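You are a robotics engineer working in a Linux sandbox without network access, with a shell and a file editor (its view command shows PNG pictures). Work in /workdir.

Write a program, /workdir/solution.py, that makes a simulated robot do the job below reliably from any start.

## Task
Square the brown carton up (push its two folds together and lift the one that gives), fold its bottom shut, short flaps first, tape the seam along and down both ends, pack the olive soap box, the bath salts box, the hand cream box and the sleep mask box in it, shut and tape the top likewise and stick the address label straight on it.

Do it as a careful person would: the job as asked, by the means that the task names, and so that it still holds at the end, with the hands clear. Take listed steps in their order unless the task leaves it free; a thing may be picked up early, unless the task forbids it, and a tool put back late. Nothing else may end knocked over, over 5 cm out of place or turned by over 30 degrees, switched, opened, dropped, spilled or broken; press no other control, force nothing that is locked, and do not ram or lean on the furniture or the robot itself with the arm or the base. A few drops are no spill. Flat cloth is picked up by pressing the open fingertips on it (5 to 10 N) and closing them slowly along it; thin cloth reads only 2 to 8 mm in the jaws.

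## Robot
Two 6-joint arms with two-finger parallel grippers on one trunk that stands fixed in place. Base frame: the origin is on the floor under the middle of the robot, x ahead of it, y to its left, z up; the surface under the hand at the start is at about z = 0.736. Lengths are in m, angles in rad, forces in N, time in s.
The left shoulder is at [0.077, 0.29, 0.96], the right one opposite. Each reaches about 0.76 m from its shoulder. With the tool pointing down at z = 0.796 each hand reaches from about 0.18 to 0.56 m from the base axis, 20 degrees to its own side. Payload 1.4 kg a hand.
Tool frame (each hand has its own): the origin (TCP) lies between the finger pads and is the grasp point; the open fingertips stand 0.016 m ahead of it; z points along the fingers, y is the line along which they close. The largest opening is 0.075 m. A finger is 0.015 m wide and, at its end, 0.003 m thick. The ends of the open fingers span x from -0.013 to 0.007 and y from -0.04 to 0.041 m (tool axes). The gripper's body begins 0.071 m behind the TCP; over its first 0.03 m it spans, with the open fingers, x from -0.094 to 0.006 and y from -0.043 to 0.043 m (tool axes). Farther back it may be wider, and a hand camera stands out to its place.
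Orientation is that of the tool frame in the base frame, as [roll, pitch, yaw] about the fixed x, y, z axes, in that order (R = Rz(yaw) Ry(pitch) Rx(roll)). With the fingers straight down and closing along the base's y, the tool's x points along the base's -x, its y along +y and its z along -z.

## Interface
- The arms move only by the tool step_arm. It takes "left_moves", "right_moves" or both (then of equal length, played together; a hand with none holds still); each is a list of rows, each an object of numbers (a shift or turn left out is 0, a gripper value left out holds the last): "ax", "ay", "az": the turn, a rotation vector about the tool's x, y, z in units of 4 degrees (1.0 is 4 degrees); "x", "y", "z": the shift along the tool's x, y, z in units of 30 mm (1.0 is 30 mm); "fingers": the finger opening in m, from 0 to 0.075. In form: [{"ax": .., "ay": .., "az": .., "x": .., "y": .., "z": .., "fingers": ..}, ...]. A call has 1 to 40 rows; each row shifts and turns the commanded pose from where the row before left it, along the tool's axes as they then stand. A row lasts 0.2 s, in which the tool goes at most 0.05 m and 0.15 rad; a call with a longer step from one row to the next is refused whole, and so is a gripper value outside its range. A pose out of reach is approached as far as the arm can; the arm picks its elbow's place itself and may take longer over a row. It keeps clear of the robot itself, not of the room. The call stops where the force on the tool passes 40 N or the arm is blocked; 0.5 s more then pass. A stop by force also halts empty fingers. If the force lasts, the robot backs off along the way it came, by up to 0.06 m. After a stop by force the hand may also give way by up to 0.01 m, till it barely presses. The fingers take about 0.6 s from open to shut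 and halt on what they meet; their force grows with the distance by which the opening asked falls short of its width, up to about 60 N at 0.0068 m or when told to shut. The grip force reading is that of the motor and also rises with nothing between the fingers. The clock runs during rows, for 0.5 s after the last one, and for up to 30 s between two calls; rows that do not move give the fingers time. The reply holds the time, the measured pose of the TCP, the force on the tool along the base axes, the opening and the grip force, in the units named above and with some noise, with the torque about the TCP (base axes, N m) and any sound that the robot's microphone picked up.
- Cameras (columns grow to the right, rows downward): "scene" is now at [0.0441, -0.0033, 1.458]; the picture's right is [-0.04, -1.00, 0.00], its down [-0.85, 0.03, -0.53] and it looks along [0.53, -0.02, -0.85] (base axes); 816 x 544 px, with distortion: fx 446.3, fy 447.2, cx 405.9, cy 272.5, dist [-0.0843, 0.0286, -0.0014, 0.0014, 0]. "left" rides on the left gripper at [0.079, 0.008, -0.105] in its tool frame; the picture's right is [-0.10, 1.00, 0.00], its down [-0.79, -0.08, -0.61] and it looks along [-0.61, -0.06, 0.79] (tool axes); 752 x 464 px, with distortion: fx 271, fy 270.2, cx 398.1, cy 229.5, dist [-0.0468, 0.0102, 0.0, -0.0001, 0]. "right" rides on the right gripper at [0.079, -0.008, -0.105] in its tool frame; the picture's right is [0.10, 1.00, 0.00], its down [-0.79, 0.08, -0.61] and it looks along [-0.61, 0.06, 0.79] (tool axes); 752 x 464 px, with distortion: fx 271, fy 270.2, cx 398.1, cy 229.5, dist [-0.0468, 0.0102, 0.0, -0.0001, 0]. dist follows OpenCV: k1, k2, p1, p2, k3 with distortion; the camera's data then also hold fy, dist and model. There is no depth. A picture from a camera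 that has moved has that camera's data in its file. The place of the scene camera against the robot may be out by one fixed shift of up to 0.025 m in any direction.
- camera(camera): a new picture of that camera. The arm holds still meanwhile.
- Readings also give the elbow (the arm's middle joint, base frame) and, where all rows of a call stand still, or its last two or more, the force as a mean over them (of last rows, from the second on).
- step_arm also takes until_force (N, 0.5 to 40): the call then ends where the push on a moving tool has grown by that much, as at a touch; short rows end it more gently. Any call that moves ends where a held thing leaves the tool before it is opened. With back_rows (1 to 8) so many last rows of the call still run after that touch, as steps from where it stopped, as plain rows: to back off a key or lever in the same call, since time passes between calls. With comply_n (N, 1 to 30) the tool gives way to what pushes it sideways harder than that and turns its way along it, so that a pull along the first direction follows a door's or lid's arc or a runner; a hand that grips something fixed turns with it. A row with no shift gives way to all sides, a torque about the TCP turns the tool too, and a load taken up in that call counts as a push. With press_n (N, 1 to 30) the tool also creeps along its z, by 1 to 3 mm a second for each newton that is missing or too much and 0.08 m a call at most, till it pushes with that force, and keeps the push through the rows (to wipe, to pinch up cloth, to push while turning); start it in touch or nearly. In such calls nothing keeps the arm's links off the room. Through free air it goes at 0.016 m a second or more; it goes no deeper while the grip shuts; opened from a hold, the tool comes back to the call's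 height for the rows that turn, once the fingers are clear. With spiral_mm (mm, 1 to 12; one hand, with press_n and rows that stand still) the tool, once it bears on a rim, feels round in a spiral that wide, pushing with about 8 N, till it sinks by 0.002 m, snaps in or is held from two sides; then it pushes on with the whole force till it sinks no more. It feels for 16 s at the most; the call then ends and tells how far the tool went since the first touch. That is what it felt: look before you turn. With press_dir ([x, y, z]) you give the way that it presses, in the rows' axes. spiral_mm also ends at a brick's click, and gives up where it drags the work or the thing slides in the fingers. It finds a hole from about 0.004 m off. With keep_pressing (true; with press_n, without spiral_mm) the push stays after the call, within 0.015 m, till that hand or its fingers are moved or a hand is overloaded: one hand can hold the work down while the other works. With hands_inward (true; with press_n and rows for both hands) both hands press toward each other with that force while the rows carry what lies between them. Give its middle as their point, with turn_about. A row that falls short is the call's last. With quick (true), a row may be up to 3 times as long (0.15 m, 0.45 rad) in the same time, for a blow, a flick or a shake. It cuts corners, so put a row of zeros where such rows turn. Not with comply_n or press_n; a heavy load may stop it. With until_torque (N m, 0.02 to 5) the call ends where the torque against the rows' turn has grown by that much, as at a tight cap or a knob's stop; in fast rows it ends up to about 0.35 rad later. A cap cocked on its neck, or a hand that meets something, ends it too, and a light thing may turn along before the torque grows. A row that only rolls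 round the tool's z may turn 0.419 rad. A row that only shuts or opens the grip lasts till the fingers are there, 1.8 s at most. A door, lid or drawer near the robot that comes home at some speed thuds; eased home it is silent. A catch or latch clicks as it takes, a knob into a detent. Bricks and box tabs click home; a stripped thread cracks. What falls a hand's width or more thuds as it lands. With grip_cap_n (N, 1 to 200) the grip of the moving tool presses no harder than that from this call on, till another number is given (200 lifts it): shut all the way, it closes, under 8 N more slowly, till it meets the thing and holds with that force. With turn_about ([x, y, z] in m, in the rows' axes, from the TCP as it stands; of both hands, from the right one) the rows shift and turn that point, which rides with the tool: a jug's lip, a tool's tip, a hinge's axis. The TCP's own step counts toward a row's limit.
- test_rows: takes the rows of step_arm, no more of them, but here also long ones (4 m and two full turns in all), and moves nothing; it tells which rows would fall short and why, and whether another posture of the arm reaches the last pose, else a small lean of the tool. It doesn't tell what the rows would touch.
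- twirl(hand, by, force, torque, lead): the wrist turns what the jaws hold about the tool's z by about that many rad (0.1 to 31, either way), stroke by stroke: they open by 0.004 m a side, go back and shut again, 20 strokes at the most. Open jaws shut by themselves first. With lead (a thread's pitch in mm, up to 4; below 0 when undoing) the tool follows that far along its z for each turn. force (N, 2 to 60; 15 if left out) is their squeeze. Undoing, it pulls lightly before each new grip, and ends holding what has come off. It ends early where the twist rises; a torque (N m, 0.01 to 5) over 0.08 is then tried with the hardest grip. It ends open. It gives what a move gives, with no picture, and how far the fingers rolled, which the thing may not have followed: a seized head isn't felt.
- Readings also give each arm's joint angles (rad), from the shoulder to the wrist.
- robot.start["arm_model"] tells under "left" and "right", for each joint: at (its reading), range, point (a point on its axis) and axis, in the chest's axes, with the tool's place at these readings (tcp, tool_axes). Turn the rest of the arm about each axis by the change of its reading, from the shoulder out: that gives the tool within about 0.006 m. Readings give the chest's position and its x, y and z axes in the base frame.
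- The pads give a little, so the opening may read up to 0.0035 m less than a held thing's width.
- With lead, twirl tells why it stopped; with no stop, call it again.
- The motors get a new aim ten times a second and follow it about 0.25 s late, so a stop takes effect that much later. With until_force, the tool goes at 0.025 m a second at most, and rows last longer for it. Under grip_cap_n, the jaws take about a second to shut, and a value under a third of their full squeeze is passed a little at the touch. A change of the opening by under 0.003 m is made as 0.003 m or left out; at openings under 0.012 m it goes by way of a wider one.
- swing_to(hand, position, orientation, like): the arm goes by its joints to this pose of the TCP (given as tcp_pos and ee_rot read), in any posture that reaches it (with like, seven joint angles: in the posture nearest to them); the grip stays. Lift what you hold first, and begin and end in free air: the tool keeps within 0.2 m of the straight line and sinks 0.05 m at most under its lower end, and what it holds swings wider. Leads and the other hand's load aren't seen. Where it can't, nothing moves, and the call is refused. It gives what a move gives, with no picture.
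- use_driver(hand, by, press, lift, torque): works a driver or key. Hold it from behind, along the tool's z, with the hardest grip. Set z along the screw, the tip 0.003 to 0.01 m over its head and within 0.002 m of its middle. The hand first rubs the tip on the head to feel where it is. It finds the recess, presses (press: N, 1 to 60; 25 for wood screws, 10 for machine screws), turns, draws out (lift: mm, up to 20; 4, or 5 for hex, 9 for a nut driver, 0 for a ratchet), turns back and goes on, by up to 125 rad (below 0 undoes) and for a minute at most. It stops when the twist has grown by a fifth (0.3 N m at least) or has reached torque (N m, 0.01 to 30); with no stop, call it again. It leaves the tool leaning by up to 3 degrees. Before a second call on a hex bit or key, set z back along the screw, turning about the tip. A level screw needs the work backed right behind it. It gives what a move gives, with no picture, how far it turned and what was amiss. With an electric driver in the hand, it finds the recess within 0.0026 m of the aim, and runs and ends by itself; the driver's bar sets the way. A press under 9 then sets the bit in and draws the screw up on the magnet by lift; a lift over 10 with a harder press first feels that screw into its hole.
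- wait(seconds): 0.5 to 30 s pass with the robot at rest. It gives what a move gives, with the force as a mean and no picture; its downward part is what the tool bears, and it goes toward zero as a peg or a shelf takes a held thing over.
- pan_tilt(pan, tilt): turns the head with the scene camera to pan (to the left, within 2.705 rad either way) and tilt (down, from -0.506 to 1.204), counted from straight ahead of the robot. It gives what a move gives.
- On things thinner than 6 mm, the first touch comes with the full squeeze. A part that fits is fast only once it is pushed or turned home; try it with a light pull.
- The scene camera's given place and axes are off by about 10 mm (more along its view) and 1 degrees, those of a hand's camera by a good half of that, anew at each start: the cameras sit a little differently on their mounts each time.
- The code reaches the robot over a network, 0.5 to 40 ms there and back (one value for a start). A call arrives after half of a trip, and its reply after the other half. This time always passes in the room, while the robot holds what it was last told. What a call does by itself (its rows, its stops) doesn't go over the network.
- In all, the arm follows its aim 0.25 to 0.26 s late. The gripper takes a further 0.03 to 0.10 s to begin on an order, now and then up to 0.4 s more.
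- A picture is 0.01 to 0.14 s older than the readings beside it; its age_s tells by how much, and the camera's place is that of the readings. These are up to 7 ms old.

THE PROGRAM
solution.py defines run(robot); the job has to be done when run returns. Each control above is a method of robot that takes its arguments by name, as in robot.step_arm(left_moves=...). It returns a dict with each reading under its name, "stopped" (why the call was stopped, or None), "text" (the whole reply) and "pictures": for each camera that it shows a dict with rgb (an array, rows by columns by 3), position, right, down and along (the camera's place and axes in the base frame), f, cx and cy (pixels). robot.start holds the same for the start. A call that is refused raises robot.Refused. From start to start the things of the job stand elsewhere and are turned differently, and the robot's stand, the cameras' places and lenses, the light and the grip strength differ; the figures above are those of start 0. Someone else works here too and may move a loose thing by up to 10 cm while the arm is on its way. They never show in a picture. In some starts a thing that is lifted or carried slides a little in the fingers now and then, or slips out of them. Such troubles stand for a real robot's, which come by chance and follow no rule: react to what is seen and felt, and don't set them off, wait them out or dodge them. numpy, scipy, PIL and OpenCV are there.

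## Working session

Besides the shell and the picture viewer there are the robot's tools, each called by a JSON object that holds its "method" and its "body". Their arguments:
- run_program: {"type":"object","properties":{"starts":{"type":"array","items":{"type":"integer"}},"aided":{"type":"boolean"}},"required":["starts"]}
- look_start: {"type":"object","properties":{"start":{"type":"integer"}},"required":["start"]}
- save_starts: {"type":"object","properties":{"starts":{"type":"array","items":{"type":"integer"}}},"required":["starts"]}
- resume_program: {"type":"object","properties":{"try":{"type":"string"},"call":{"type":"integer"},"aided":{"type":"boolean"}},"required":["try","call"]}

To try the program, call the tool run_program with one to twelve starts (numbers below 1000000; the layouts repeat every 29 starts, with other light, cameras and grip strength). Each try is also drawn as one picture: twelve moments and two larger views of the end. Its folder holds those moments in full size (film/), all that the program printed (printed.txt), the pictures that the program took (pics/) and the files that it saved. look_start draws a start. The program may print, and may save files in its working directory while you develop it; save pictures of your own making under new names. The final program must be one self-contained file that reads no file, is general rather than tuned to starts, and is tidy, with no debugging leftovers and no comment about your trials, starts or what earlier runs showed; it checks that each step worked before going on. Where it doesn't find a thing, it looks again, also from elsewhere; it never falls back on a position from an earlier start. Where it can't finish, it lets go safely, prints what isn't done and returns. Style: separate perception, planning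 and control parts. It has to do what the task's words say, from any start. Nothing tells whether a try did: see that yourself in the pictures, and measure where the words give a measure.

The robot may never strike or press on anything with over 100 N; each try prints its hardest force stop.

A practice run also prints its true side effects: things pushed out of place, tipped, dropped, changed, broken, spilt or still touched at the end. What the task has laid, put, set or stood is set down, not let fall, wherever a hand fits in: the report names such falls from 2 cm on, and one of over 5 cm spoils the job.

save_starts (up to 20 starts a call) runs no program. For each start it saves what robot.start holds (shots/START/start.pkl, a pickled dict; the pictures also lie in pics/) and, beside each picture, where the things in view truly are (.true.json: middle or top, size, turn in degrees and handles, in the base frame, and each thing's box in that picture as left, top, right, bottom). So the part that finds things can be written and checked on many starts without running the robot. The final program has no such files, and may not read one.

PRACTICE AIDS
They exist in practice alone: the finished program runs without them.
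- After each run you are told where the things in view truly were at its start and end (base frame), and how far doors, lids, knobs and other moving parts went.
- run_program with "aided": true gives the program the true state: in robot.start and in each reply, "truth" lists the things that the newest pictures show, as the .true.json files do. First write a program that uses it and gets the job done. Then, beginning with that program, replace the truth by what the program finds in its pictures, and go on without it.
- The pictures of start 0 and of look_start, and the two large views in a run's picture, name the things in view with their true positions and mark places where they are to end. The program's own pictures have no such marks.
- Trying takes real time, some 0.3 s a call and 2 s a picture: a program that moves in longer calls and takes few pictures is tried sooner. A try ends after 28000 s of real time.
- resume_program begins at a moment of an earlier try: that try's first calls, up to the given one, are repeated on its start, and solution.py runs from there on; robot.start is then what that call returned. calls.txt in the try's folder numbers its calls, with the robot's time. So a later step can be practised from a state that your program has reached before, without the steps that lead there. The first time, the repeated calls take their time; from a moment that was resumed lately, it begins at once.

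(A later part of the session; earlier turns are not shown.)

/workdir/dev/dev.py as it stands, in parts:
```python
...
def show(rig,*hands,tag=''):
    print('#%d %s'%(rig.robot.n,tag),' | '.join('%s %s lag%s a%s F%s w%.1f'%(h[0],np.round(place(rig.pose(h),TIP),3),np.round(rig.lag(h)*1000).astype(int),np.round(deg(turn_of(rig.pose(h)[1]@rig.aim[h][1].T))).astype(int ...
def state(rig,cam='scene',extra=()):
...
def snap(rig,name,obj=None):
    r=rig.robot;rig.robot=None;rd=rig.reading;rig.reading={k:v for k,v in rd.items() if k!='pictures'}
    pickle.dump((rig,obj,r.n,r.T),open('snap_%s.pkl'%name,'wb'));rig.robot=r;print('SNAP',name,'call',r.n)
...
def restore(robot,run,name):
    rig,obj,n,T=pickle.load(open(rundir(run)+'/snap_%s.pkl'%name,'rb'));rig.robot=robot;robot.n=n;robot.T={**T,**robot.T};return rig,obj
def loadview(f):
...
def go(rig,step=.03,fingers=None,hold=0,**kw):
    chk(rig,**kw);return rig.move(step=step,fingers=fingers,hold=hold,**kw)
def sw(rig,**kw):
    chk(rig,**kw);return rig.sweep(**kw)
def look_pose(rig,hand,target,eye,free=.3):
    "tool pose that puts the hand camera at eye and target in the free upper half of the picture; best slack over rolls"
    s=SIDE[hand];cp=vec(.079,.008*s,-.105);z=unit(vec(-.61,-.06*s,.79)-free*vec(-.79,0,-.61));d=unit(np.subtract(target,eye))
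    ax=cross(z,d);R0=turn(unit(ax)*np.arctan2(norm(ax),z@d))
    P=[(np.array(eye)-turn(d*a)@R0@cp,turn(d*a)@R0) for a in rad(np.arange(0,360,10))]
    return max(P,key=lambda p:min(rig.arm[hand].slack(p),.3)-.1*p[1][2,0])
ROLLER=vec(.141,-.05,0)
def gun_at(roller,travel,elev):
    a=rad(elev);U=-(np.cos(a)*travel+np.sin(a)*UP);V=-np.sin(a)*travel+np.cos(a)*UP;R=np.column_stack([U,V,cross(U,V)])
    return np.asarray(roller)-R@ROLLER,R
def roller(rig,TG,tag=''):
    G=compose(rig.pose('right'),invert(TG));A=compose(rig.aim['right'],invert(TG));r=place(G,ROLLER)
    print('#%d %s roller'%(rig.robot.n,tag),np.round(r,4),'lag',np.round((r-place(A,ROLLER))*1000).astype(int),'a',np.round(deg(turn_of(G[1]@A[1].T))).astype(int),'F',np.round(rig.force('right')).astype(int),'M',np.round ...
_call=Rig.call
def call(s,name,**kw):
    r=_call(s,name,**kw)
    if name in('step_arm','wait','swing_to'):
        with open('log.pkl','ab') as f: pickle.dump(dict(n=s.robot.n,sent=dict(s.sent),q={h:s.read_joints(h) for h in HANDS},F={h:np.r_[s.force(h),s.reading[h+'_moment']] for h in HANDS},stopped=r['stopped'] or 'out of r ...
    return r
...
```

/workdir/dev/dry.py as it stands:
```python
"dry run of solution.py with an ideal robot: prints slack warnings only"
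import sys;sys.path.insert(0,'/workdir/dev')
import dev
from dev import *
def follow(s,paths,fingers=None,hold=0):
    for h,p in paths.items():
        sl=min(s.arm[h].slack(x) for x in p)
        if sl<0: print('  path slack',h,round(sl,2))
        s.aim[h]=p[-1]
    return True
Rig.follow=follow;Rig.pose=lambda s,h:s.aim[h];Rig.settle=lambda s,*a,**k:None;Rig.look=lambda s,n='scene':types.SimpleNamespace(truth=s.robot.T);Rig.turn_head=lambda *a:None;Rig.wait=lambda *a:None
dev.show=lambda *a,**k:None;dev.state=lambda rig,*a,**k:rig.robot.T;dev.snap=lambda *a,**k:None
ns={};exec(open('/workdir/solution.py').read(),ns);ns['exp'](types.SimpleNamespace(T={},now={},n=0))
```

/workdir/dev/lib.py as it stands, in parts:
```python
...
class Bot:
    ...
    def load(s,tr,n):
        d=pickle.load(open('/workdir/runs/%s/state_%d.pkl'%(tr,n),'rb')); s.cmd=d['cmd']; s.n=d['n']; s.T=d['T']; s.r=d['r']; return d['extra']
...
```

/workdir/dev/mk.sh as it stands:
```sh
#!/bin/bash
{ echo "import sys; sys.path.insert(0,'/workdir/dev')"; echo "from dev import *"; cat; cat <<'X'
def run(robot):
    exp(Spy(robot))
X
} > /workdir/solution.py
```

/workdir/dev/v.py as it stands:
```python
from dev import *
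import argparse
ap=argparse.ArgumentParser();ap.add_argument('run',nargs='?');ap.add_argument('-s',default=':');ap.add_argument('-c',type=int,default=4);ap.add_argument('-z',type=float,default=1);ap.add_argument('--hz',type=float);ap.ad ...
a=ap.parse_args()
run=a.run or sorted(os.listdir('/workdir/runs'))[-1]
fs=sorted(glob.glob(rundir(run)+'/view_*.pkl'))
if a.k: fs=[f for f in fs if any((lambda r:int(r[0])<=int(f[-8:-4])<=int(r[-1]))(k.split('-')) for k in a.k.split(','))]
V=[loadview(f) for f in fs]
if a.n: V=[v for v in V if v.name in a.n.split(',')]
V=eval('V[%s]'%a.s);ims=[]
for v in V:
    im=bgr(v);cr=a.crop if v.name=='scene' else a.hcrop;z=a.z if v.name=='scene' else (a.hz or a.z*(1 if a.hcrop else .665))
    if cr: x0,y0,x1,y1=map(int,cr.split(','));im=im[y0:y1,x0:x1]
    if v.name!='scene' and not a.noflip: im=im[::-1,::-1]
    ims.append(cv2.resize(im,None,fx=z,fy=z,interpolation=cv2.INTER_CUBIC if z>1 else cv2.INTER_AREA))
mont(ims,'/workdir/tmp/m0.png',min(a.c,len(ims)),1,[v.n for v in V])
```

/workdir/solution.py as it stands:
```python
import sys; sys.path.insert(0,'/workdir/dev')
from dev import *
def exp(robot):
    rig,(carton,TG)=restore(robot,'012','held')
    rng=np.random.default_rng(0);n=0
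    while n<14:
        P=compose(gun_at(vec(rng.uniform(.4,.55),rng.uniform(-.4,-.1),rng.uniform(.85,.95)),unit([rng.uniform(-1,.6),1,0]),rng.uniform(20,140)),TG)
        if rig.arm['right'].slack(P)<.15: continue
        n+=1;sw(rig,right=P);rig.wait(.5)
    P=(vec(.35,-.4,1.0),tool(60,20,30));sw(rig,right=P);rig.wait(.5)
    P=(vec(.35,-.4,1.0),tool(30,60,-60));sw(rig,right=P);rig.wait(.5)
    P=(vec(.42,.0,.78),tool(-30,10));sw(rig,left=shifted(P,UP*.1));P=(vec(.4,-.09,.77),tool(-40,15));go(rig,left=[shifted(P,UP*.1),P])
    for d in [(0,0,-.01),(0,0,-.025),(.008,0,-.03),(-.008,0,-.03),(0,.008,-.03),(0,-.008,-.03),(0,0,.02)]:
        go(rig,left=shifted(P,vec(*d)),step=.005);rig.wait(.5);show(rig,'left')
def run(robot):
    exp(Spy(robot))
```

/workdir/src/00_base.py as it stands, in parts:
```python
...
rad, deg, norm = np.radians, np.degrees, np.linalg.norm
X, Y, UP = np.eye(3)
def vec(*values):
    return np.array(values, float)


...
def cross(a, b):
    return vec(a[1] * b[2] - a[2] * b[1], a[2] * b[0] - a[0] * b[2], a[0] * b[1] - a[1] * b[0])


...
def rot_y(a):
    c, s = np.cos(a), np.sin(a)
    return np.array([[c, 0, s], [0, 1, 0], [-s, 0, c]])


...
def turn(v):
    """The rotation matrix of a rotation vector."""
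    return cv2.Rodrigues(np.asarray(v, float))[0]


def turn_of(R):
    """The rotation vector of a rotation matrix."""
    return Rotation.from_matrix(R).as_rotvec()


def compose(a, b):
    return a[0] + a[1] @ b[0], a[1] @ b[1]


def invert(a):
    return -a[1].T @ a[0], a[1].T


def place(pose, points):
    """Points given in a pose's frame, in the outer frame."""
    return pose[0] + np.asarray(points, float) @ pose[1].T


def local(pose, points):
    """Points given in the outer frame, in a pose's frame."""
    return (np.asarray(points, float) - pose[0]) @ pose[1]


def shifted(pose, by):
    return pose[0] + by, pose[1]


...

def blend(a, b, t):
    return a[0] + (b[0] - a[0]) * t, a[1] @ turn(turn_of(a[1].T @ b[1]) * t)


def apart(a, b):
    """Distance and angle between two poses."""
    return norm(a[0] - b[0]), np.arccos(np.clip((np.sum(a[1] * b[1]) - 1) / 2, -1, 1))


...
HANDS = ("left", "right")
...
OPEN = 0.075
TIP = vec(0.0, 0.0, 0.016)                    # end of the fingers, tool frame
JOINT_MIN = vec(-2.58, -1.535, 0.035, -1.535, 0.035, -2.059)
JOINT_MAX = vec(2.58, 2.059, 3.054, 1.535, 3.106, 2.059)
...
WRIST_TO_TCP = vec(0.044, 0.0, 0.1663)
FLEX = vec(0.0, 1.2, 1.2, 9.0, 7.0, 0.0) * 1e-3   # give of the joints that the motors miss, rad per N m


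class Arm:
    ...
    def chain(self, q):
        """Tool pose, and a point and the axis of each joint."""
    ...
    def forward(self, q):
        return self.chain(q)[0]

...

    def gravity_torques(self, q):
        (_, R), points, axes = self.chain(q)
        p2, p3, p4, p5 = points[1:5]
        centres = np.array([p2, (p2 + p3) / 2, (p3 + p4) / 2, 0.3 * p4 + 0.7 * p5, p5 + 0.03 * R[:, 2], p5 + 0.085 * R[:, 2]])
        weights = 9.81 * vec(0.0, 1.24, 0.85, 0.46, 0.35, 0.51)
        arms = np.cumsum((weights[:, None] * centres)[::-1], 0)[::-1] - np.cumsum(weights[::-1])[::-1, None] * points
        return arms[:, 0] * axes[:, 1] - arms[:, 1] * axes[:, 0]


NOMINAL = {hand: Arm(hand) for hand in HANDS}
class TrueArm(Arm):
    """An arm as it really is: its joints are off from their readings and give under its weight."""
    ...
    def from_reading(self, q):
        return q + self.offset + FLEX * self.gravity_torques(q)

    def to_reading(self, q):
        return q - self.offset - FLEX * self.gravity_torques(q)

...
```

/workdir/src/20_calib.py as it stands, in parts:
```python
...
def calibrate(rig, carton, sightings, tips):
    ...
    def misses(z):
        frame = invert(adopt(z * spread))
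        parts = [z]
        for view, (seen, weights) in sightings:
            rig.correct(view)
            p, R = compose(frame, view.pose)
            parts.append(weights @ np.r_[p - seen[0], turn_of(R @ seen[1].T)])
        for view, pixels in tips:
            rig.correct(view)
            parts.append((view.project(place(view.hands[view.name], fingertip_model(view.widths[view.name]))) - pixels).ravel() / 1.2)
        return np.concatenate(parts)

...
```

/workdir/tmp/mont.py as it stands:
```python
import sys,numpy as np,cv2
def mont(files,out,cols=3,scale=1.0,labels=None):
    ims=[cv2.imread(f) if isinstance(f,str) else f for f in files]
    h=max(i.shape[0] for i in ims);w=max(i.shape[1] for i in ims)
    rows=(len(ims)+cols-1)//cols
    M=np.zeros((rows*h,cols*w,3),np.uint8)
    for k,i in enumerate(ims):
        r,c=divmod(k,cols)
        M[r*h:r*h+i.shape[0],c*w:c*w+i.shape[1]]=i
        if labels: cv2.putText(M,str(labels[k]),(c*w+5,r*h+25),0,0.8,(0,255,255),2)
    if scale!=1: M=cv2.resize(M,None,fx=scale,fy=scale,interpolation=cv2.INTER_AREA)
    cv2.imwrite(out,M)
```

```bash
cd /workdir && python3 - <<'E'
s=open('src/00_base.py').read()
s=s.replace('''FLEX = vec(''','''STIFFNESS = vec(80.0, 80.0, 80.0, 10.0, 10.0, 10.0)   # of the motors, N m per rad
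FLEX = vec(''')
s=s.replace('FLEX = vec(0.0, 1.2, 1.2, 9.0, 7.0, 0.0)','FLEX = vec(1.2, 1.2, 1.2, 9.0, 8.0, 8.0)')
s=s.replace('''def blend(a, b, t):
    return a[0] + (b[0] - a[0]) * t, a[1] @ turn(turn_of(a[1].T @ b[1]) * t)
''','''def pushing(pose, force):
    """A pose in which the tool also pushes with a force."""
    return pose[0], pose[1], np.asarray(force, float)


def push_of(pose):
    return pose[2] if len(pose) > 2 else np.zeros(3)


def blend(a, b, t):
    return a[0] + (b[0] - a[0]) * t, a[1] @ turn(turn_of(a[1].T @ b[1]) * t), push_of(a) + (push_of(b) - push_of(a)) * t
''')
s=s.replace('''    return pose[0] + by, pose[1]
''','''    return (pose[0] + by,) + pose[1:]
''')
s=s.replace('''    def gravity_torques(self, q):''','''    def jacobian(self, q, at):
        """How a point of the tool moves with each joint, 3 by 6."""
        pose, points, axes = self.chain(q)
        return np.cross(axes, place(pose, at) - points).T

    def gravity_torques(self, q):''')
open('src/00_base.py','w').write(s)
E
cat > src/10_control.py <<'E'


# ======================================================================================
# Control: moving the arms and taking pictures
# ======================================================================================

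class View:
    """A picture with its camera."""

    def __init__(self, name, picture, q, give, widths):
        self.name, self.q, self.give, self.widths, self.rgb = name, q, give, widths, picture["rgb"]
        self.told = (np.array(picture["position"], float),
                     Rotation.from_matrix(np.column_stack([picture[k] for k in ("right", "down", "along")])).as_matrix())
        self.pose, self.hands, self.joints = self.told, {}, {}
        self.focal = vec(picture["f"], picture.get("fy", picture["f"]))
        self.centre = vec(picture["cx"], picture["cy"])
        self.dist = np.array(picture.get("dist", np.zeros(5)), float)

    def _distortion(self, x, y):
        k1, k2, p1, p2, k3 = self.dist
        r = np.minimum(x * x + y * y, 4.0)
        return 1 + r * (k1 + r * (k2 + r * k3)), 2 * p1 * x * y + p2 * (r + 2 * x * x), p1 * (r + 2 * y * y) + 2 * p2 * x * y

    def project(self, points, pose=None):
        P = local(pose or self.pose, points)
        depth = np.maximum(P[..., 2], 1e-3)
        x, y = P[..., 0] / depth, P[..., 1] / depth
        gain, dx, dy = self._distortion(x, y)
        return np.stack([x * gain + dx, y * gain + dy], -1) * self.focal + self.centre

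    def rays(self, pixels):
        xd, yd = np.moveaxis((np.asarray(pixels, float) - self.centre) / self.focal, -1, 0)
        x, y = xd, yd
        for _ in range(10):
            gain, dx, dy = self._distortion(x, y)
            x, y = (xd - dx) / gain, (yd - dy) / gain
        return np.stack([x, y, np.ones_like(x)], -1) @ self.pose[1].T

    def at_height(self, pixels, z):
        rays = self.rays(pixels)
        return self.pose[0] + rays * (z - self.pose[0][2]) / rays[..., 2:]


class Rig:
    """The robot, moved in true poses: makes up for the readings' errors, friction, loads and pushes."""

    ROW_SHIFT, ROW_TURN = 0.044, 0.135

    def __init__(self, robot):
        self.robot, self.reading = robot, robot.start
        self.arm = {hand: TrueArm(hand) for hand in HANDS}
        self.mount = {name: np.zeros(6) for name in HANDS + ("scene",)}
        self.home = {hand: self.read_joints(hand) for hand in HANDS}
        self.sent = {hand: self.read_pose(hand) for hand in HANDS}
        self.aim = {hand: self.pose(hand) for hand in HANDS}
        self.lead = {hand: np.zeros(6) for hand in HANDS}
        self.trim = {hand: np.zeros(6) for hand in HANDS}
        self.load = {hand: (0.0, TIP) for hand in HANDS}
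        self.point = {hand: TIP for hand in HANDS}

    def call(self, name, **arguments):
        reply = getattr(self.robot, name)(**arguments)
        if "left_tcp_pos" in reply:
            self.reading = reply
        return reply

    def read_pose(self, hand):
        return (np.array(self.reading[hand + "_tcp_pos"]),
                Rotation.from_euler("xyz", self.reading[hand + "_ee_rot"]).as_matrix())

    def read_joints(self, hand):
        coarse = np.array(self.reading[hand + "_joint angles"])[[0, 1, 3, 4, 5, 6]]
        fine = NOMINAL[hand].joints(self.read_pose(hand))
        return fine if np.abs(fine - coarse).max() < 0.02 else coarse

    def torques(self, hand):
        """What loads the motors, from how far they are off their commands."""
        return STIFFNESS * np.clip(self.read_joints(hand) - NOMINAL[hand].joints(self.sent[hand]), -0.4, 0.4)

    def joints(self, hand):
        return self.arm[hand].from_reading(self.read_joints(hand)) + FLEX * self.torques(hand)

    def pose(self, hand):
        return self.arm[hand].forward(self.joints(hand))

    def width(self, hand):
        return self.reading[hand + "_grip_width"]

    def where(self, hand):
        """The place of the hand's working point."""
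        return place(self.pose(hand), self.point[hand])

    def lag(self, hand):
        """Where the working point is, less where it was aimed."""
        return self.where(hand) - place(self.aim[hand], self.point[hand])

    def push(self, hand):
        """The force that the working point exerts, from the motors' loads."""
        arm, q, (weight, centre) = self.arm[hand], self.joints(hand), self.load[hand]
        torques = -self.torques(hand) - STIFFNESS * self.lead[hand] - arm.jacobian(q, centre).T @ (weight * UP)
        trust = 1 / vec(0.4, 0.6, 0.5, 0.07, 0.07, 0.07)
        return np.linalg.lstsq(arm.jacobian(q, self.point[hand]).T * trust[:, None], torques * trust, rcond=None)[0]

    def look(self, name="scene"):
        picture = self.call("camera", camera=name)["pictures"][name]
        view = View(name, picture, {hand: self.read_joints(hand) for hand in HANDS},
                    {hand: FLEX * self.torques(hand) for hand in HANDS}, {hand: self.width(hand) for hand in HANDS})
        self.correct(view)
        return view

    def correct(self, view, hands=HANDS):
        """Give a view the true poses of its camera and of the hands."""
        for hand in hands:
            view.joints[hand] = self.arm[hand].from_reading(view.q[hand]) + view.give[hand]
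            view.hands[hand] = self.arm[hand].forward(view.joints[hand])
        mount = self.mount[view.name]
        view.pose = compose(view.told, (mount[:3], turn(mount[3:])))
        if view.name != "scene":
            view.pose = compose(view.hands[view.name], compose(invert(NOMINAL[view.name].forward(view.q[view.name])), view.pose))

    def turn_head(self, pan, tilt):
        self.call("pan_tilt", pan=float(pan), tilt=float(tilt))

    def wait(self, seconds):
        self.call("wait", seconds=float(seconds))

    def _commands(self, hand, poses):
        """What to command for these true poses, with the lead that overcomes each joint's friction."""
        arm, (weight, centre) = self.arm[hand], self.load[hand]
        before, lead, commands, leads = arm.joints(self.aim[hand]), self.lead[hand], [], []
        for pose in poses:
            q = arm.joints(pose)
            friction = vec(0.005, 0.006, 0.009, 0.009, 0.007, 0.006)
            friction[1] += 0.0011 * abs(arm.gravity_torques(q)[1])
            lead = np.clip(lead + 3.0 * (q - before), -friction, friction)
            torques = arm.jacobian(q, centre).T @ (weight * UP) + arm.jacobian(q, self.point[hand]).T @ push_of(pose)
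            wanted = arm.to_reading(q) + lead + self.trim[hand] + torques * (1 / STIFFNESS + FLEX)
            wanted[2] = max(wanted[2], 0.3)
            commands.append(NOMINAL[hand].forward(np.clip(wanted, JOINT_MIN + 0.003, JOINT_MAX - 0.003)))
            leads.append(lead)
            before = q
        return commands, leads

    def anchor(self, hand):
        """Make the robot's commanded pose known again, where the hand now is."""
        self.aim[hand], self.lead[hand], self.trim[hand] = self.pose(hand), np.zeros(6), np.zeros(6)
        command = self._commands(hand, [self.aim[hand]])[0][0]
        try:
            self.call("swing_to", hand=hand, position=command[0].tolist(), like=self.reading[hand + "_joint angles"],
                      orientation=Rotation.from_matrix(command[1]).as_euler("xyz").tolist())
            self.sent[hand] = command
        except self.robot.Refused:
            self.sent[hand] = self.read_pose(hand)

    def follow(self, paths, fingers=None, hold=0):
        """Play a pose per row for each hand named. False if the robot stopped on the way."""
        count = max(len(path) for path in paths.values()) + hold
        paths = {hand: list(path) + [path[-1]] * (count - len(path)) for hand, path in paths.items()}
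        plans = {hand: self._commands(hand, path) for hand, path in paths.items()}
        steps = []
        for i in range(count):
            ends = {hand: (plan[0][i - 1] if i else self.sent[hand], plan[0][i]) for hand, plan in plans.items()}
            parts = int(max(np.max(np.divide(apart(*pair), (0.049, 0.147))) for pair in ends.values())) + 1
            steps += [(i, {hand: blend(*pair, (k + 1) / parts) for hand, pair in ends.items()}) for k in range(parts)]
        for first in range(0, len(steps), 40):
            moves = {hand + "_moves": [] for hand in paths}
            for i, step in steps[first:first + 40]:
                for hand, command in step.items():
                    shift, R = compose(invert(self.sent[hand]), command)
                    row = dict(zip(("x", "y", "z", "ax", "ay", "az"), np.r_[shift / 0.03, deg(turn_of(R)) / 4].tolist()))
                    if fingers and hand in fingers:
                        row["fingers"] = float(np.clip(fingers[hand], 0.0, OPEN))
                    moves[hand + "_moves"].append(row)
                    self.sent[hand], self.aim[hand], self.lead[hand] = command, paths[hand][i], plans[hand][1][i]
            reply = self.call("step_arm", **moves)
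            if reply["stopped"] or "out of reach" in reply["text"]:
                for hand in paths:
                    self.sent[hand] = self.read_pose(hand)
                    self.anchor(hand)
                return False
        return True

    def move(self, step=0.03, fingers=None, hold=0, **ways):
        """Move each hand named in straight lines through its poses, the hands in step with each other."""
        ways = {hand: way if isinstance(way, list) else [way] for hand, way in ways.items()}
        legs = max(len(way) for way in ways.values())
        ways = {hand: [self.aim[hand]] + way + [way[-1]] * (legs - len(way)) for hand, way in ways.items()}
        limit = (min(step, self.ROW_SHIFT), min(5 * step, self.ROW_TURN))
        paths = {hand: [] for hand in ways}
        for i in range(legs):
            rows = 1 + int(max(max(*np.divide(apart(way[i], way[i + 1]), limit), norm(push_of(way[i]) - push_of(way[i + 1])) / 3)
                               for way in ways.values()))
            for hand, way in ways.items():
                paths[hand] += [blend(way[i], way[i + 1], (k + 1) / rows) for k in range(rows)]
        return self.follow(paths, fingers, hold)

    def sweep(self, step=0.04, fingers=None, **ways):
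        """Like move, but evenly in the joints: for long ways through free air."""
        poses = {}
        for hand, way in ways.items():
            arm = self.arm[hand]
            stops = [arm.joints(pose) for pose in [self.aim[hand]] + (way if isinstance(way, list) else [way])]
            poses[hand] = [arm.forward(a + (b - a) * t) for a, b in zip(stops, stops[1:])
                           for t in np.linspace(0, 1, 2 + int(np.abs(b - a).max() / 0.02))[1:]]
        limit = (min(step, self.ROW_SHIFT), min(5 * step, self.ROW_TURN))
        paths = {}
        for hand, dense in poses.items():
            paths[hand], last = [], self.aim[hand]
            for pose, following in zip(dense, dense[1:] + [None]):
                if following is None or np.max(np.divide(apart(last, following), limit)) > 1:
                    paths[hand].append(pose)
                    last = pose
        return self.follow(paths, fingers)

    def grip(self, rows=4, **openings):
        return self.follow({hand: [self.aim[hand]] * rows for hand in openings}, openings)

    def settle(self, *hands, rounds=2, within=0.0015):
        """In free air: trim the commands until the hands are where they are aimed."""
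        for _ in range(rounds):
            off = [hand for hand in hands if norm(self.lag(hand)) > within or apart(self.pose(hand), self.aim[hand])[1] > 0.012]
            if not off:
                return
            for hand in off:
                error = self.arm[hand].joints(self.aim[hand]) - self.joints(hand)
                self.trim[hand] = np.clip(self.trim[hand] + error, -0.25, 0.25)
            self.follow({hand: [self.aim[hand]] for hand in off})
E
python3 - <<'E'
s=open('/workdir/src/20_calib.py').read()
s=s.replace('''            rig.correct(view)
''','''            rig.correct(view, [] if view.name == "scene" else [view.name])
''')
open('/workdir/src/20_calib.py','w').write(s)
s=open('/workdir/dev/dev.py').read()
s=s.replace("np.round(rig.force(h)).astype(int)","np.round(rig.push(h)).astype(int)").replace("np.round(place(rig.pose(h),TIP),3)","np.round(rig.where(h),3)").replace("np.r_[s.force(h),","np.r_[s.reading[h+'_ft_force'],")
s=s.replace("lag%s a%s F%s","lag%s a%s P%s")
a=s.index('def roller(');b=s.index('_call=Rig.call')
s=s[:a]+'''def gunerr(rig,TG):
    g=rig.robot.now.get('red tape gun')
    if g:
        G=compose(rig.pose('right'),invert(TG));c=local(G,g['centre']);h=local(G,g['handles'][0]);d=c-h
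        print('   gun centre err mm',np.round(c*1000,1),'turn W,V',np.round(deg([np.arctan2(d[1],d[0])-np.arctan2(.018,.0934),np.arctan2(d[2],d[0])]),1))
'''+s[b:]
s=s.replace("rig.robot=robot;robot.n=n;","rig.robot=robot;robot.n=n;rig.__dict__.setdefault('load',{h:(0.,TIP) for h in HANDS});rig.__dict__.setdefault('point',{h:TIP for h in HANDS});")
open('/workdir/dev/dev.py','w').write(s)
E
sed -i "s/dev.show=lambda/Rig.anchor=lambda *a:None;dev.gunerr=lambda *a:None;dev.show=lambda/" dev/dry.py
dev/mk.sh <<'E'
def exp(robot):
    rig,(carton,TG)=restore(robot,'012','held')
    rig.load['right']=(4.3,local(TG,(.026,0,-.01)));rig.point['right']=local(TG,ROLLER)
    rig.anchor('right');show(rig,'right');rig.anchor('left')
    H=lambda y,z,e,f=0:pushing(compose(gun_at(vec(.45,y,z),Y,e),TG),-UP*f)
    z=.7405+.0136+.0125
    sw(rig,right=H(-.36,z+.04,80));show(rig,'right');rig.settle('right');show(rig,'right');print(deg(rig.trim['right']))
    sw(rig,left=look_pose(rig,'left',vec(.45,-.3,.76),vec(.42,.0,.85),.45));rig.look('left');gunerr(rig,TG)
    snap(rig,'over',(carton,TG))
    for f in (0,4,8,12):
        go(rig,right=H(-.36,z-.002,80,f),step=.005);show(rig,'right')
    rig.look('left');gunerr(rig,TG)
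    for y in (-.33,-.29):
        go(rig,right=H(y,z-.002,80,12),step=.005);show(rig,'right');rig.look('left')
    go(rig,right=H(-.29,z+.03,80),step=.005);show(rig,'right');rig.look('left');gunerr(rig,TG)
    go(rig,right=H(-.22,z+.03,110),step=.01);go(rig,right=[H(-.22,z,110),H(-.22,z,110,10)],step=.005);show(rig,'right');rig.look('left')
    go(rig,right=H(-.18,z,110,10),step=.005);show(rig,'right')
    go(rig,right=H(-.18,z+.03,110),step=.005);show(rig,'right');rig.look('left');gunerr(rig,TG)
E
python3 dev/dry.py
```

```text
[-0.5353 -0.8059 -1.4809 -3.0769 -0.4632 -1.9039]
```

{"method": "resume_program", "body": {"try": "012_start14", "call": 71, "aided": true}}

```text
start 14: the program ran to its end; ended at 137 s after 24 calls; force stops 0; side effects: tape gun is still touched; picture: runs/017_start14/film.png
truly, at the start (base frame, m): brown carton middle [0.415, -0.135, 0.743], turned -92.0 degrees; olive soap box middle [0.365, 0.076, 0.757], turned 79.0 degrees; brown carton inside top [0.371, -0.133, 0.824], turned -92.0 degrees; bath salts box middle [0.437, 0.221, 0.763], turned 77.0 degrees; hand cream box middle [0.474, 0.082, 0.757], turned 60.0 degrees; sleep mask box middle [0.337, 0.208, 0.755], turned 159.0 degrees; address label middle [0.608, 0.067, 0.816], turned -90.0 degrees; brown carton left bottom flap middle [0.329, -0.101, 0.749], turned to 0.0 degrees (shut 90.0, open 0.0); brown carton front bottom flap middle [0.324, -0.131, 0.743], turned to 0.0 degrees (shut 90.0, open 0.0); brown carton left wall middle [0.416, -0.104, 0.749], turned to 2.0 degrees (shut 90.0, open 0.0); brown carton back bottom flap middle [0.318, -0.291, 0.752], turned to 0.0 degrees (shut 90.0, open 0.0); brown carton back wall middle [0.409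, -0.294, 0.752], turned to 178.0 degrees (shut 90.0, open 0.0); brown carton left top flap middle [0.504, -0.108, 0.749], turned to 0.0 degrees (shut 90.0, open 0.0); twine spool middle [0.407, 0.32, 0.786], turned -87.0 degrees; brown carton front top flap middle [0.507, -0.138, 0.743], turned to 0.0 degrees (shut 90.0, open 0.0); brown carton back top flap middle [0.5, -0.298, 0.752], turned to 0.0 degrees (shut 90.0, open 0.0)
truly, at the end (base frame, m): olive soap box middle [0.365, 0.076, 0.757], turned 79.0 degrees; brown carton inside top [0.371, -0.133, 0.824], turned -92.0 degrees; bath salts box middle [0.437, 0.221, 0.763], turned 77.0 degrees; hand cream box middle [0.474, 0.082, 0.757], turned 60.0 degrees; sleep mask box middle [0.337, 0.208, 0.755], turned 159.0 degrees; address label middle [0.608, 0.067, 0.816], turned -90.0 degrees; red tape gun middle [0.461, -0.274, 0.917], turned 70.0 degrees; brown carton left wall middle [0.416, -0.104, 0.749], turned to 2.0 degrees (shut 90.0, open 0.0); brown carton left top flap middle [0.504, -0.108, 0.749], turned to 0.0 degrees (shut 90.0, open 0.0); brown carton left bottom flap middle [0.329, -0.101, 0.749], turned to 0.0 degrees (shut 90.0, open 0.0); brown carton front bottom flap middle [0.324, -0.131, 0.743], turned to 0.0 degrees (shut 90.0, open 0.0); brown carton back wall middle [0.409, -0.294, 0.752], turned to 178.0 degrees (shut 90.0, open 0.0); brown carton back top flap middle [0.5, -0.298, 0.752], turned to 0.0 degrees (shut 90.0, open 0.0); brown carton back bottom flap middle [0.318, -0.291, 0.752], turned to 0.0 degrees (shut 90.0, open 0.0); label feeder middle [0.634, 0.067, 0.778], turned -90.0 degrees; leaflet middle [0.801, -0.246, 0.874], turned -68.0 degrees
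truly, parts that move: brown carton left bottom flap turns from 90 (shut) to 0 (open) degrees: 0 at the start, 0 to 0 on the way, 0 at the end; brown carton front bottom flap turns from 90 (shut) to 0 (open) degrees: 0 at the start, 0 to 0 on the way, 0 at the end; brown carton left wall turns from 90 (shut) to 0 (open) degrees: 2 at the start, 2 to 2 on the way, 2 at the end; brown carton back bottom flap turns from 90 (shut) to 0 (open) degrees: 0 at the start, 0 to 0 on the way, 0 at the end; brown carton back wall turns from 90 (shut) to 0 (open) degrees: 178 at the start, 178 to 178 on the way, 178 at the end; brown carton left top flap turns from 90 (shut) to 0 (open) degrees: 0 at the start, 0 to 0 on the way, 0 at the end; brown carton front top flap turns from 90 (shut) to 0 (open) degrees: 0 at the start, 0 to 0 on the way, 0 at the end; brown carton back top flap turns from 90 (shut) to 0 (open) degrees: 0 at the start, 0 to 0 on the way, 0 at the end
#72  r [ 0.419 -0.201  0.849] lag[ 0  0 -1] a[0 0 0] P[0 0 0] w21.8
#74  r [ 0.449 -0.36   0.804] lag[-1  0 -3] a[0 0 0] P[-4  0  3] w21.8
#76  r [ 0.451 -0.36   0.809] lag[1 0 2] a[ 0 -1  0] P[-1  0  0] w21.8
[ 0.1158 -0.1131 -0.5231  1.2196  0.107   0.1283]
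   gun centre err mm [-7.6 -4.4 -9.8] turn W,V [-1.2 -8. ]
SNAP over call 78
#79  r [ 0.451 -0.36   0.764] lag[ 1  0 -1] a[0 0 0] P[-2  0  2] w21.8
#80  r [ 0.447 -0.359  0.759] lag[-3  1 -6] a[1 1 0] P[-5  0  1] w21.8
#81  r [ 0.449 -0.359  0.761] lag[-1  1 -4] a[0 1 0] P[-4  0 -4] w21.8
#82  r [ 0.451 -0.359  0.763] lag[ 1  1 -2] a[0 0 0] P[-4  0 -8] w21.8
   gun centre err mm [-1.8 -4.9 -6.8] turn W,V [-1.4 -6.3]
#84  r [ 0.448 -0.342  0.763] lag[ -2 -12  -2] a[-1  0 -2] P[  0   1 -12] w21.8
#86  r [ 0.448 -0.305  0.764] lag[ -2 -15   0] a[-2  1 -2] P[  1   1 -13] w21.8
#88  r [ 0.45  -0.291  0.797] lag[ 0 -1  0] a[ 0  0 -1] P[0 0 0] w21.8
   gun centre err mm [-7.4 -3.2 -9.7] turn W,V [-0.6 -7.9]
#91  r [ 0.447 -0.217  0.763] lag[-3  3 -4] a[1 1 0] P[  0   0 -10] w21.8
#93  r [ 0.45  -0.184  0.764] lag[ 0 -4 -3] a[ 0  1 -1] P[-1  0 -9] w21.8
#94  r [ 0.452 -0.181  0.795] lag[ 2 -1 -1] a[ 0  0 -1] P[-2 -1  1] w21.8
   gun centre err mm [-5.3 -5.2 -9.3] turn W,V [-1.1 -7.5]
```

```bash
cd /workdir && python3 dev/v.py -c 4 -n left --hcrop 290,60,490,280 --hz 1.95
```

```text
(no output)
```

View /workdir/tmp/m0.png

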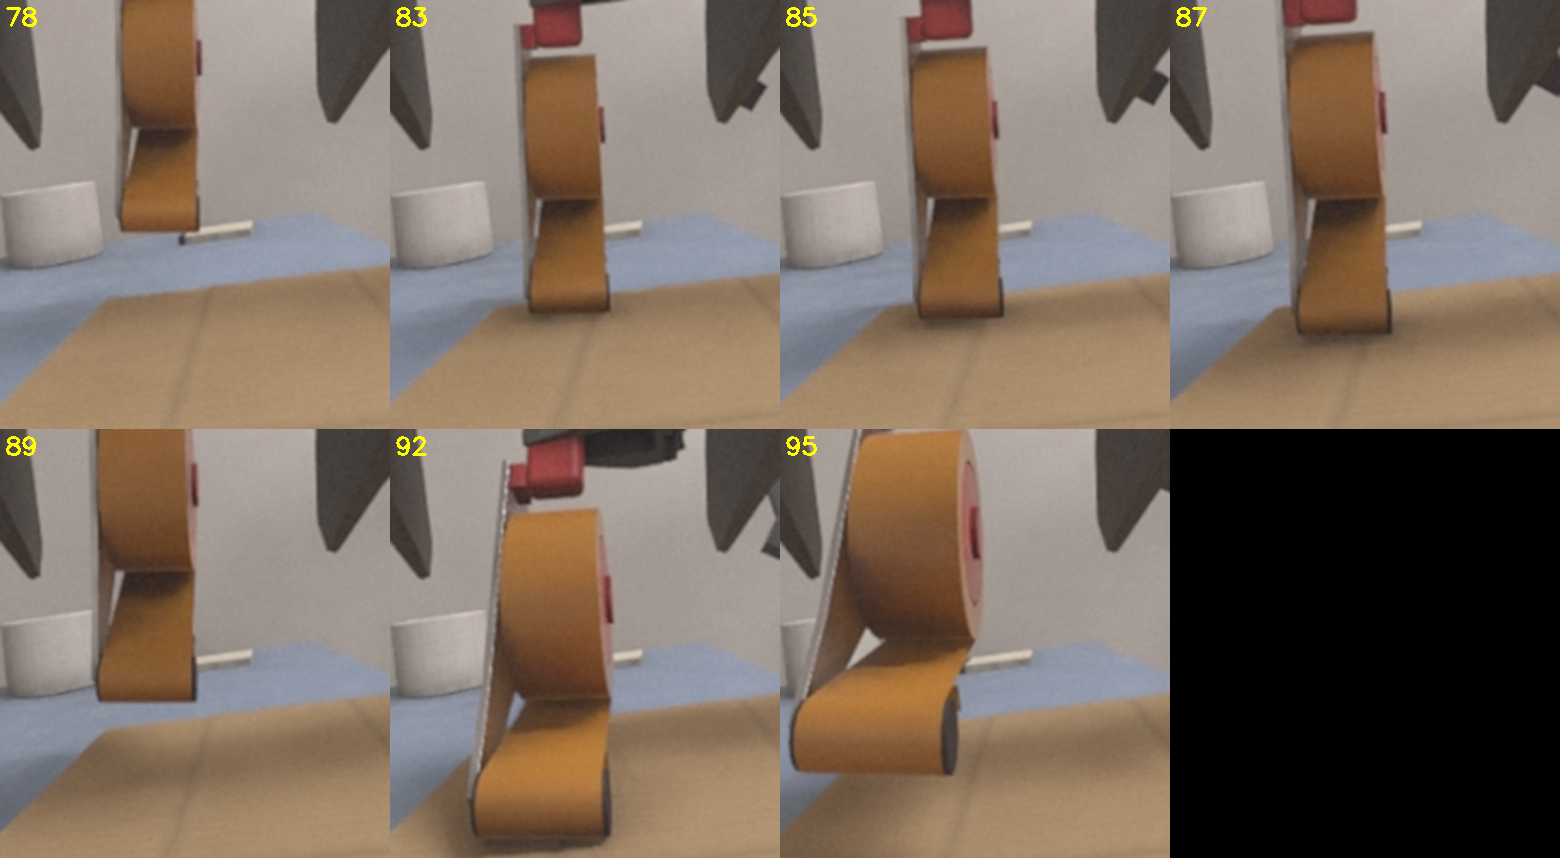

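```bash
cd /workdir && python3 - <<'E'
s=open('/workdir/src/10_control.py').read()
s=s.replace('FLEX * self.torques(hand)','GIVE * self.torques(hand)').replace('(1 / STIFFNESS + FLEX)','(1 / STIFFNESS + GIVE)')
open('/workdir/src/10_control.py','w').write(s)
s=open('/workdir/src/00_base.py').read()
s=s.replace('''   # give of the joints that the motors miss, rad per N m
''','''   # sag that the motors miss, rad per N m of the arm's weight
GIVE = 0.5 * FLEX                                 # the same for loads on the tool
''')
open('/workdir/src/00_base.py','w').write(s)
s=open('/workdir/dev/dev.py').read()
s+='''
def regun(rig,TG):
    "gun-in-hand from truth (roll about U assumed 0)"
    g=rig.robot.now.get('red tape gun')
    if not g: return TG
    G=compose(rig.pose('right'),invert(TG));c=local(G,g['centre']);h=local(G,g['handles'][0]);d=c-h
    E=(c,rot_y(-np.arctan2(d[2],d[0])));TG=compose(invert(E),TG)
    rig.load['right']=(4.3,local(TG,(.026,0,-.01)));rig.point['right']=local(TG,ROLLER);return TG
'''
open('/workdir/dev/dev.py','w').write(s)
E
sed -i "s/dev.show=lambda/dev.regun=lambda r,t:t;dev.show=lambda/" dev/dry.py
dev/mk.sh <<'E'
def exp(robot):
    rig,(carton,TG)=restore(robot,'012','held')
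    rig.load['right']=(4.3,local(TG,(.026,0,-.01)));rig.point['right']=local(TG,ROLLER)
    rig.look('right');gunerr(rig,TG)
    rig.anchor('right');gunerr(rig,TG);rig.anchor('left')
    H=lambda y,z,e,f=0:pushing(compose(gun_at(vec(.45,y,z),Y,e),TG),-UP*f)
    z=.7405+.0136+.0125
    sw(rig,right=H(-.36,z+.04,80));gunerr(rig,TG)
    sw(rig,left=look_pose(rig,'left',vec(.45,-.3,.76),vec(.38,.0,.87),.45));rig.look('right');gunerr(rig,TG)
    rig.wait(10);gunerr(rig,TG)
    TG=regun(rig,TG);go(rig,right=H(-.36,z+.03,80));rig.settle('right');gunerr(rig,TG)
    for y,e in [(-.37,80),(-.29,110),(-.21,125)]:
        go(rig,right=H(y,z+.03,e),step=.02);go(rig,right=[H(y,z,e),H(y,z,e,12)],step=.005,hold=5);show(rig,'right');rig.look('left');gunerr(rig,TG)
        go(rig,right=H(y+.05,z,e,12),step=.005);show(rig,'right')
        go(rig,right=H(y+.05,z+.03,e),step=.005);show(rig,'right');rig.look('left');gunerr(rig,TG)
E
python3 dev/dry.py
```

```text
!! slack right -0.01 [ 0.453 -0.352  0.943] [-19.  11. 164. -85.  71.  35.]
  path slack right -0.01
!! slack right -0.24 [ 0.453 -0.352  0.913] [-19.  24. 164. -98.  71.  35.]
!! slack right -0.24 [ 0.453 -0.352  0.913] [-19.  24. 164. -98.  71.  35.]
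  path slack right -0.24
!! slack right -0.27 [ 0.453 -0.302  0.913] [  -7.   23.  167. -100.   83.   35.]
  path slack right -0.27
!! slack right -0.02 [ 0.453 -0.302  0.943] [ -7.   9. 166. -86.  83.  35.]
  path slack right -0.24
```

{"method": "resume_program", "body": {"try": "012_start14", "call": 71, "aided": true}}

```text
start 14: the program ran to its end; ended at 157 s after 28 calls; force stops 0; side effects: tape gun is still touched; picture: runs/018_start14/film.png
truly, at the start (base frame, m): brown carton middle [0.415, -0.135, 0.743], turned -92.0 degrees; olive soap box middle [0.365, 0.076, 0.757], turned 79.0 degrees; brown carton inside top [0.371, -0.133, 0.824], turned -92.0 degrees; bath salts box middle [0.437, 0.221, 0.763], turned 77.0 degrees; hand cream box middle [0.474, 0.082, 0.757], turned 60.0 degrees; sleep mask box middle [0.337, 0.208, 0.755], turned 159.0 degrees; address label middle [0.608, 0.067, 0.816], turned -90.0 degrees; brown carton left bottom flap middle [0.329, -0.101, 0.749], turned to 0.0 degrees (shut 90.0, open 0.0); brown carton front bottom flap middle [0.324, -0.131, 0.743], turned to 0.0 degrees (shut 90.0, open 0.0); brown carton left wall middle [0.416, -0.104, 0.749], turned to 2.0 degrees (shut 90.0, open 0.0); brown carton back bottom flap middle [0.318, -0.291, 0.752], turned to 0.0 degrees (shut 90.0, open 0.0); brown carton back wall middle [0.409, -0.294, 0.752], turned to 178.0 degrees (shut 90.0, open 0.0); brown carton left top flap middle [0.504, -0.108, 0.749], turned to 0.0 degrees (shut 90.0, open 0.0); twine spool middle [0.407, 0.32, 0.786], turned -87.0 degrees; brown carton front top flap middle [0.507, -0.138, 0.743], turned to 0.0 degrees (shut 90.0, open 0.0); brown carton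 back top flap middle [0.5, -0.298, 0.752], turned to 0.0 degrees (shut 90.0, open 0.0)
truly, at the end (base frame, m): olive soap box middle [0.365, 0.076, 0.757], turned 79.0 degrees; brown carton inside top [0.371, -0.133, 0.824], turned -92.0 degrees; bath salts box middle [0.437, 0.221, 0.763], turned 77.0 degrees; hand cream box middle [0.474, 0.082, 0.757], turned 60.0 degrees; sleep mask box middle [0.337, 0.208, 0.755], turned 159.0 degrees; address label middle [0.608, 0.067, 0.816], turned -90.0 degrees; red tape gun middle [0.45, -0.282, 0.882], turned 92.0 degrees; brown carton left wall middle [0.416, -0.104, 0.749], turned to 2.0 degrees (shut 90.0, open 0.0); brown carton left bottom flap middle [0.329, -0.101, 0.749], turned to 0.0 degrees (shut 90.0, open 0.0); brown carton left top flap middle [0.504, -0.108, 0.749], turned to 0.0 degrees (shut 90.0, open 0.0); brown carton front bottom flap middle [0.324, -0.131, 0.743], turned to -0.0 degrees (shut 90.0, open 0.0); brown carton front top flap middle [0.507, -0.138, 0.743], turned to 0.0 degrees (shut 90.0, open 0.0); brown carton back wall middle [0.409, -0.294, 0.752], turned to 178.0 degrees (shut 90.0, open 0.0); brown carton back top flap middle [0.5, -0.298, 0.752], turned to 0.1 degrees (shut 90.0, open 0.0); brown carton back bottom flap middle [0.318, -0.291, 0.752], turned to 0.0 degrees (shut 90.0, open 0.0); label feeder middle [0.634, 0.067, 0.778], turned -90.0 degrees
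truly, parts that move: brown carton left bottom flap turns from 90 (shut) to 0 (open) degrees: 0 at the start, 0 to 0 on the way, 0 at the end; brown carton front bottom flap turns from 90 (shut) to 0 (open) degrees: 0 at the start, 0 to 0 on the way, -0 at the end; brown carton left wall turns from 90 (shut) to 0 (open) degrees: 2 at the start, 2 to 2 on the way, 2 at the end; brown carton back bottom flap turns from 90 (shut) to 0 (open) degrees: 0 at the start, 0 to 0 on the way, 0 at the end; brown carton back wall turns from 90 (shut) to 0 (open) degrees: 178 at the start, 178 to 178 on the way, 178 at the end; brown carton left top flap turns from 90 (shut) to 0 (open) degrees: 0 at the start, 0 to 0 on the way, 0 at the end; brown carton front top flap turns from 90 (shut) to 0 (open) degrees: 0 at the start, 0 to 0 on the way, 0 at the end; brown carton back top flap turns from 90 (shut) to 0 (open) degrees: 0 at the start, 0 to 0.1 on the way, 0.1 at the end
   gun centre err mm [-5.1 -7.3 -7.8] turn W,V [-0.2 -8.1]
   gun centre err mm [-5.9 -6.3 -7.7] turn W,V [-0.4 -8. ]
   gun centre err mm [-5.4 -5.1 -8.7] turn W,V [-0.7 -7.6]
   gun centre err mm [-5.4 -5.2 -8.8] turn W,V [-0.7 -7.6]
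   gun centre err mm [-5.5 -5.2 -8.9] turn W,V [-0.7 -7.6]
   gun centre err mm [-0.7  0.9  0.3] turn W,V [-0.7  0.2]
#83  r [ 0.443 -0.369  0.762] lag[-7  1 -4] a[0 1 1] P[  0   0 -12] w21.8
   gun centre err mm [-0.5 -1.2 -0.1] turn W,V [-1.5  0.8]
#85  r [ 0.443 -0.336  0.764] lag[ -7 -16  -3] a[-2  1 -1] P[  0   1 -12] w21.8
#86  r [ 0.451 -0.32   0.798] lag[1 0 1] a[0 0 0] P[-3  0  3] w21.8
   gun centre err mm [-0.5  1.8  0.2] turn W,V [-1.1  0. ]
#89  r [ 0.446 -0.29   0.764] lag[-4  0 -3] a[0 1 0] P[  0   0 -12] w21.8
   gun centre err mm [ 0.9 -1.2  0.6] turn W,V [-1.3  0.4]
#91  r [ 0.456 -0.256  0.766] lag[  6 -16  -1] a[-2 -1 -2] P[  0   1 -12] w21.8
#92  r [ 0.453 -0.24   0.799] lag[3 0 2] a[0 0 0] P[-3 -2  3] w21.8
   gun centre err mm [0.6 1.3 0.6] turn W,V [-1. -0.]
#95  r [ 0.448 -0.211  0.764] lag[-2 -1 -3] a[0 1 0] P[  0   1 -12] w21.8
   gun centre err mm [ 2.9 -3.   1.4] turn W,V [-1.7  1.2]
#97  r [ 0.451 -0.169  0.764] lag[ 1 -9 -3] a[-2  0  0] P[  3   4 -15] w21.8
#98  r [ 0.451 -0.16   0.798] lag[1 0 2] a[0 0 0] P[0 0 0] w21.8
   gun centre err mm [2.3 1.  0.9] turn W,V [-1.   0.3]
```

```bash
cd /workdir && python3 dev/v.py -c 4 -n left --hcrop 290,60,490,280 --hz 1.95
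```

```text
(no output)
```

View /workdir/tmp/m0.png

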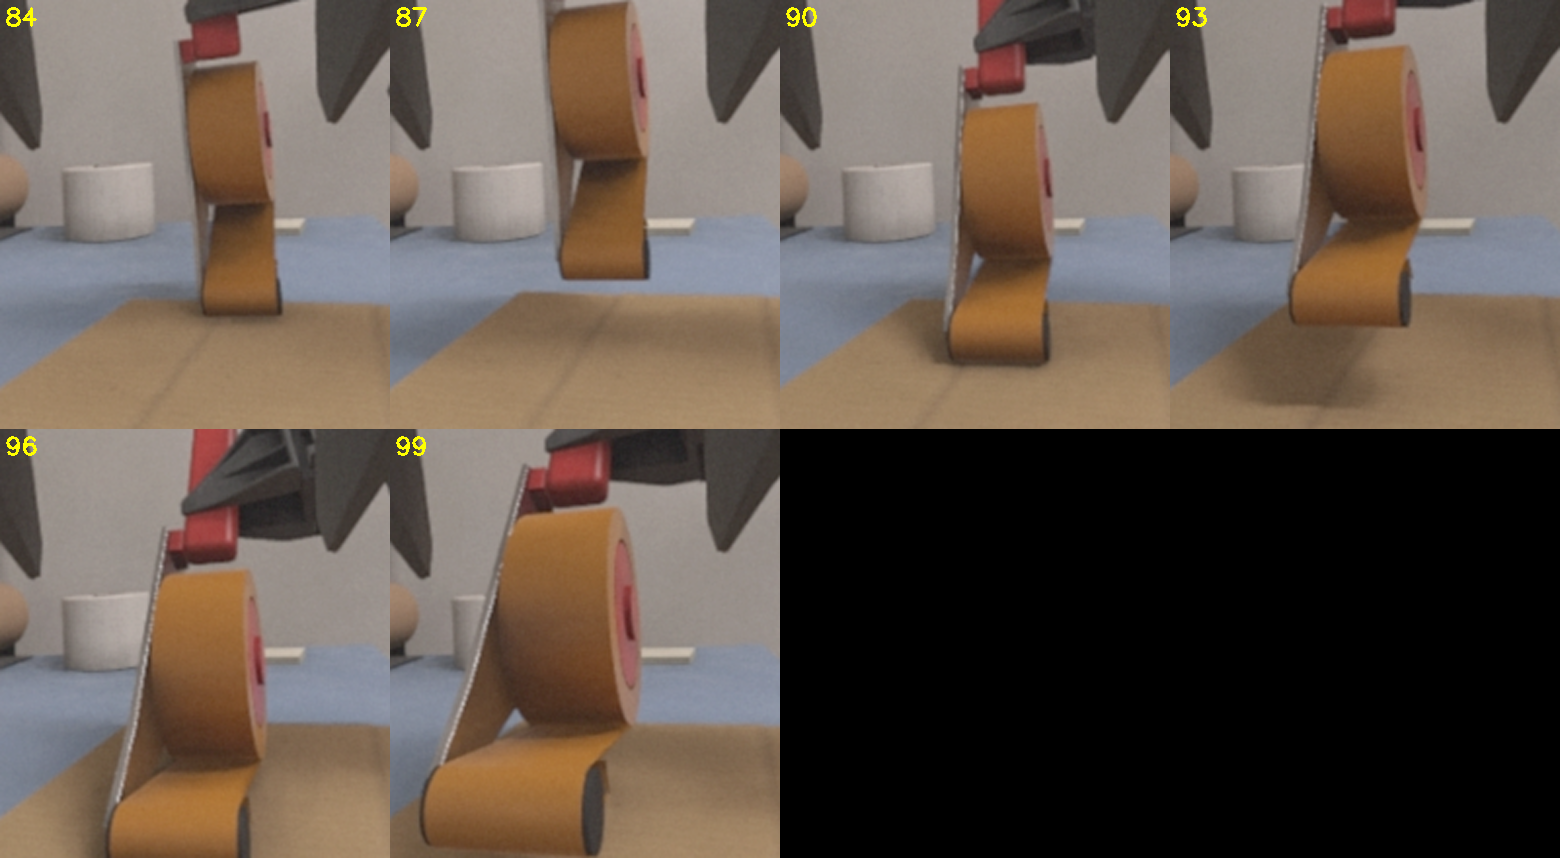

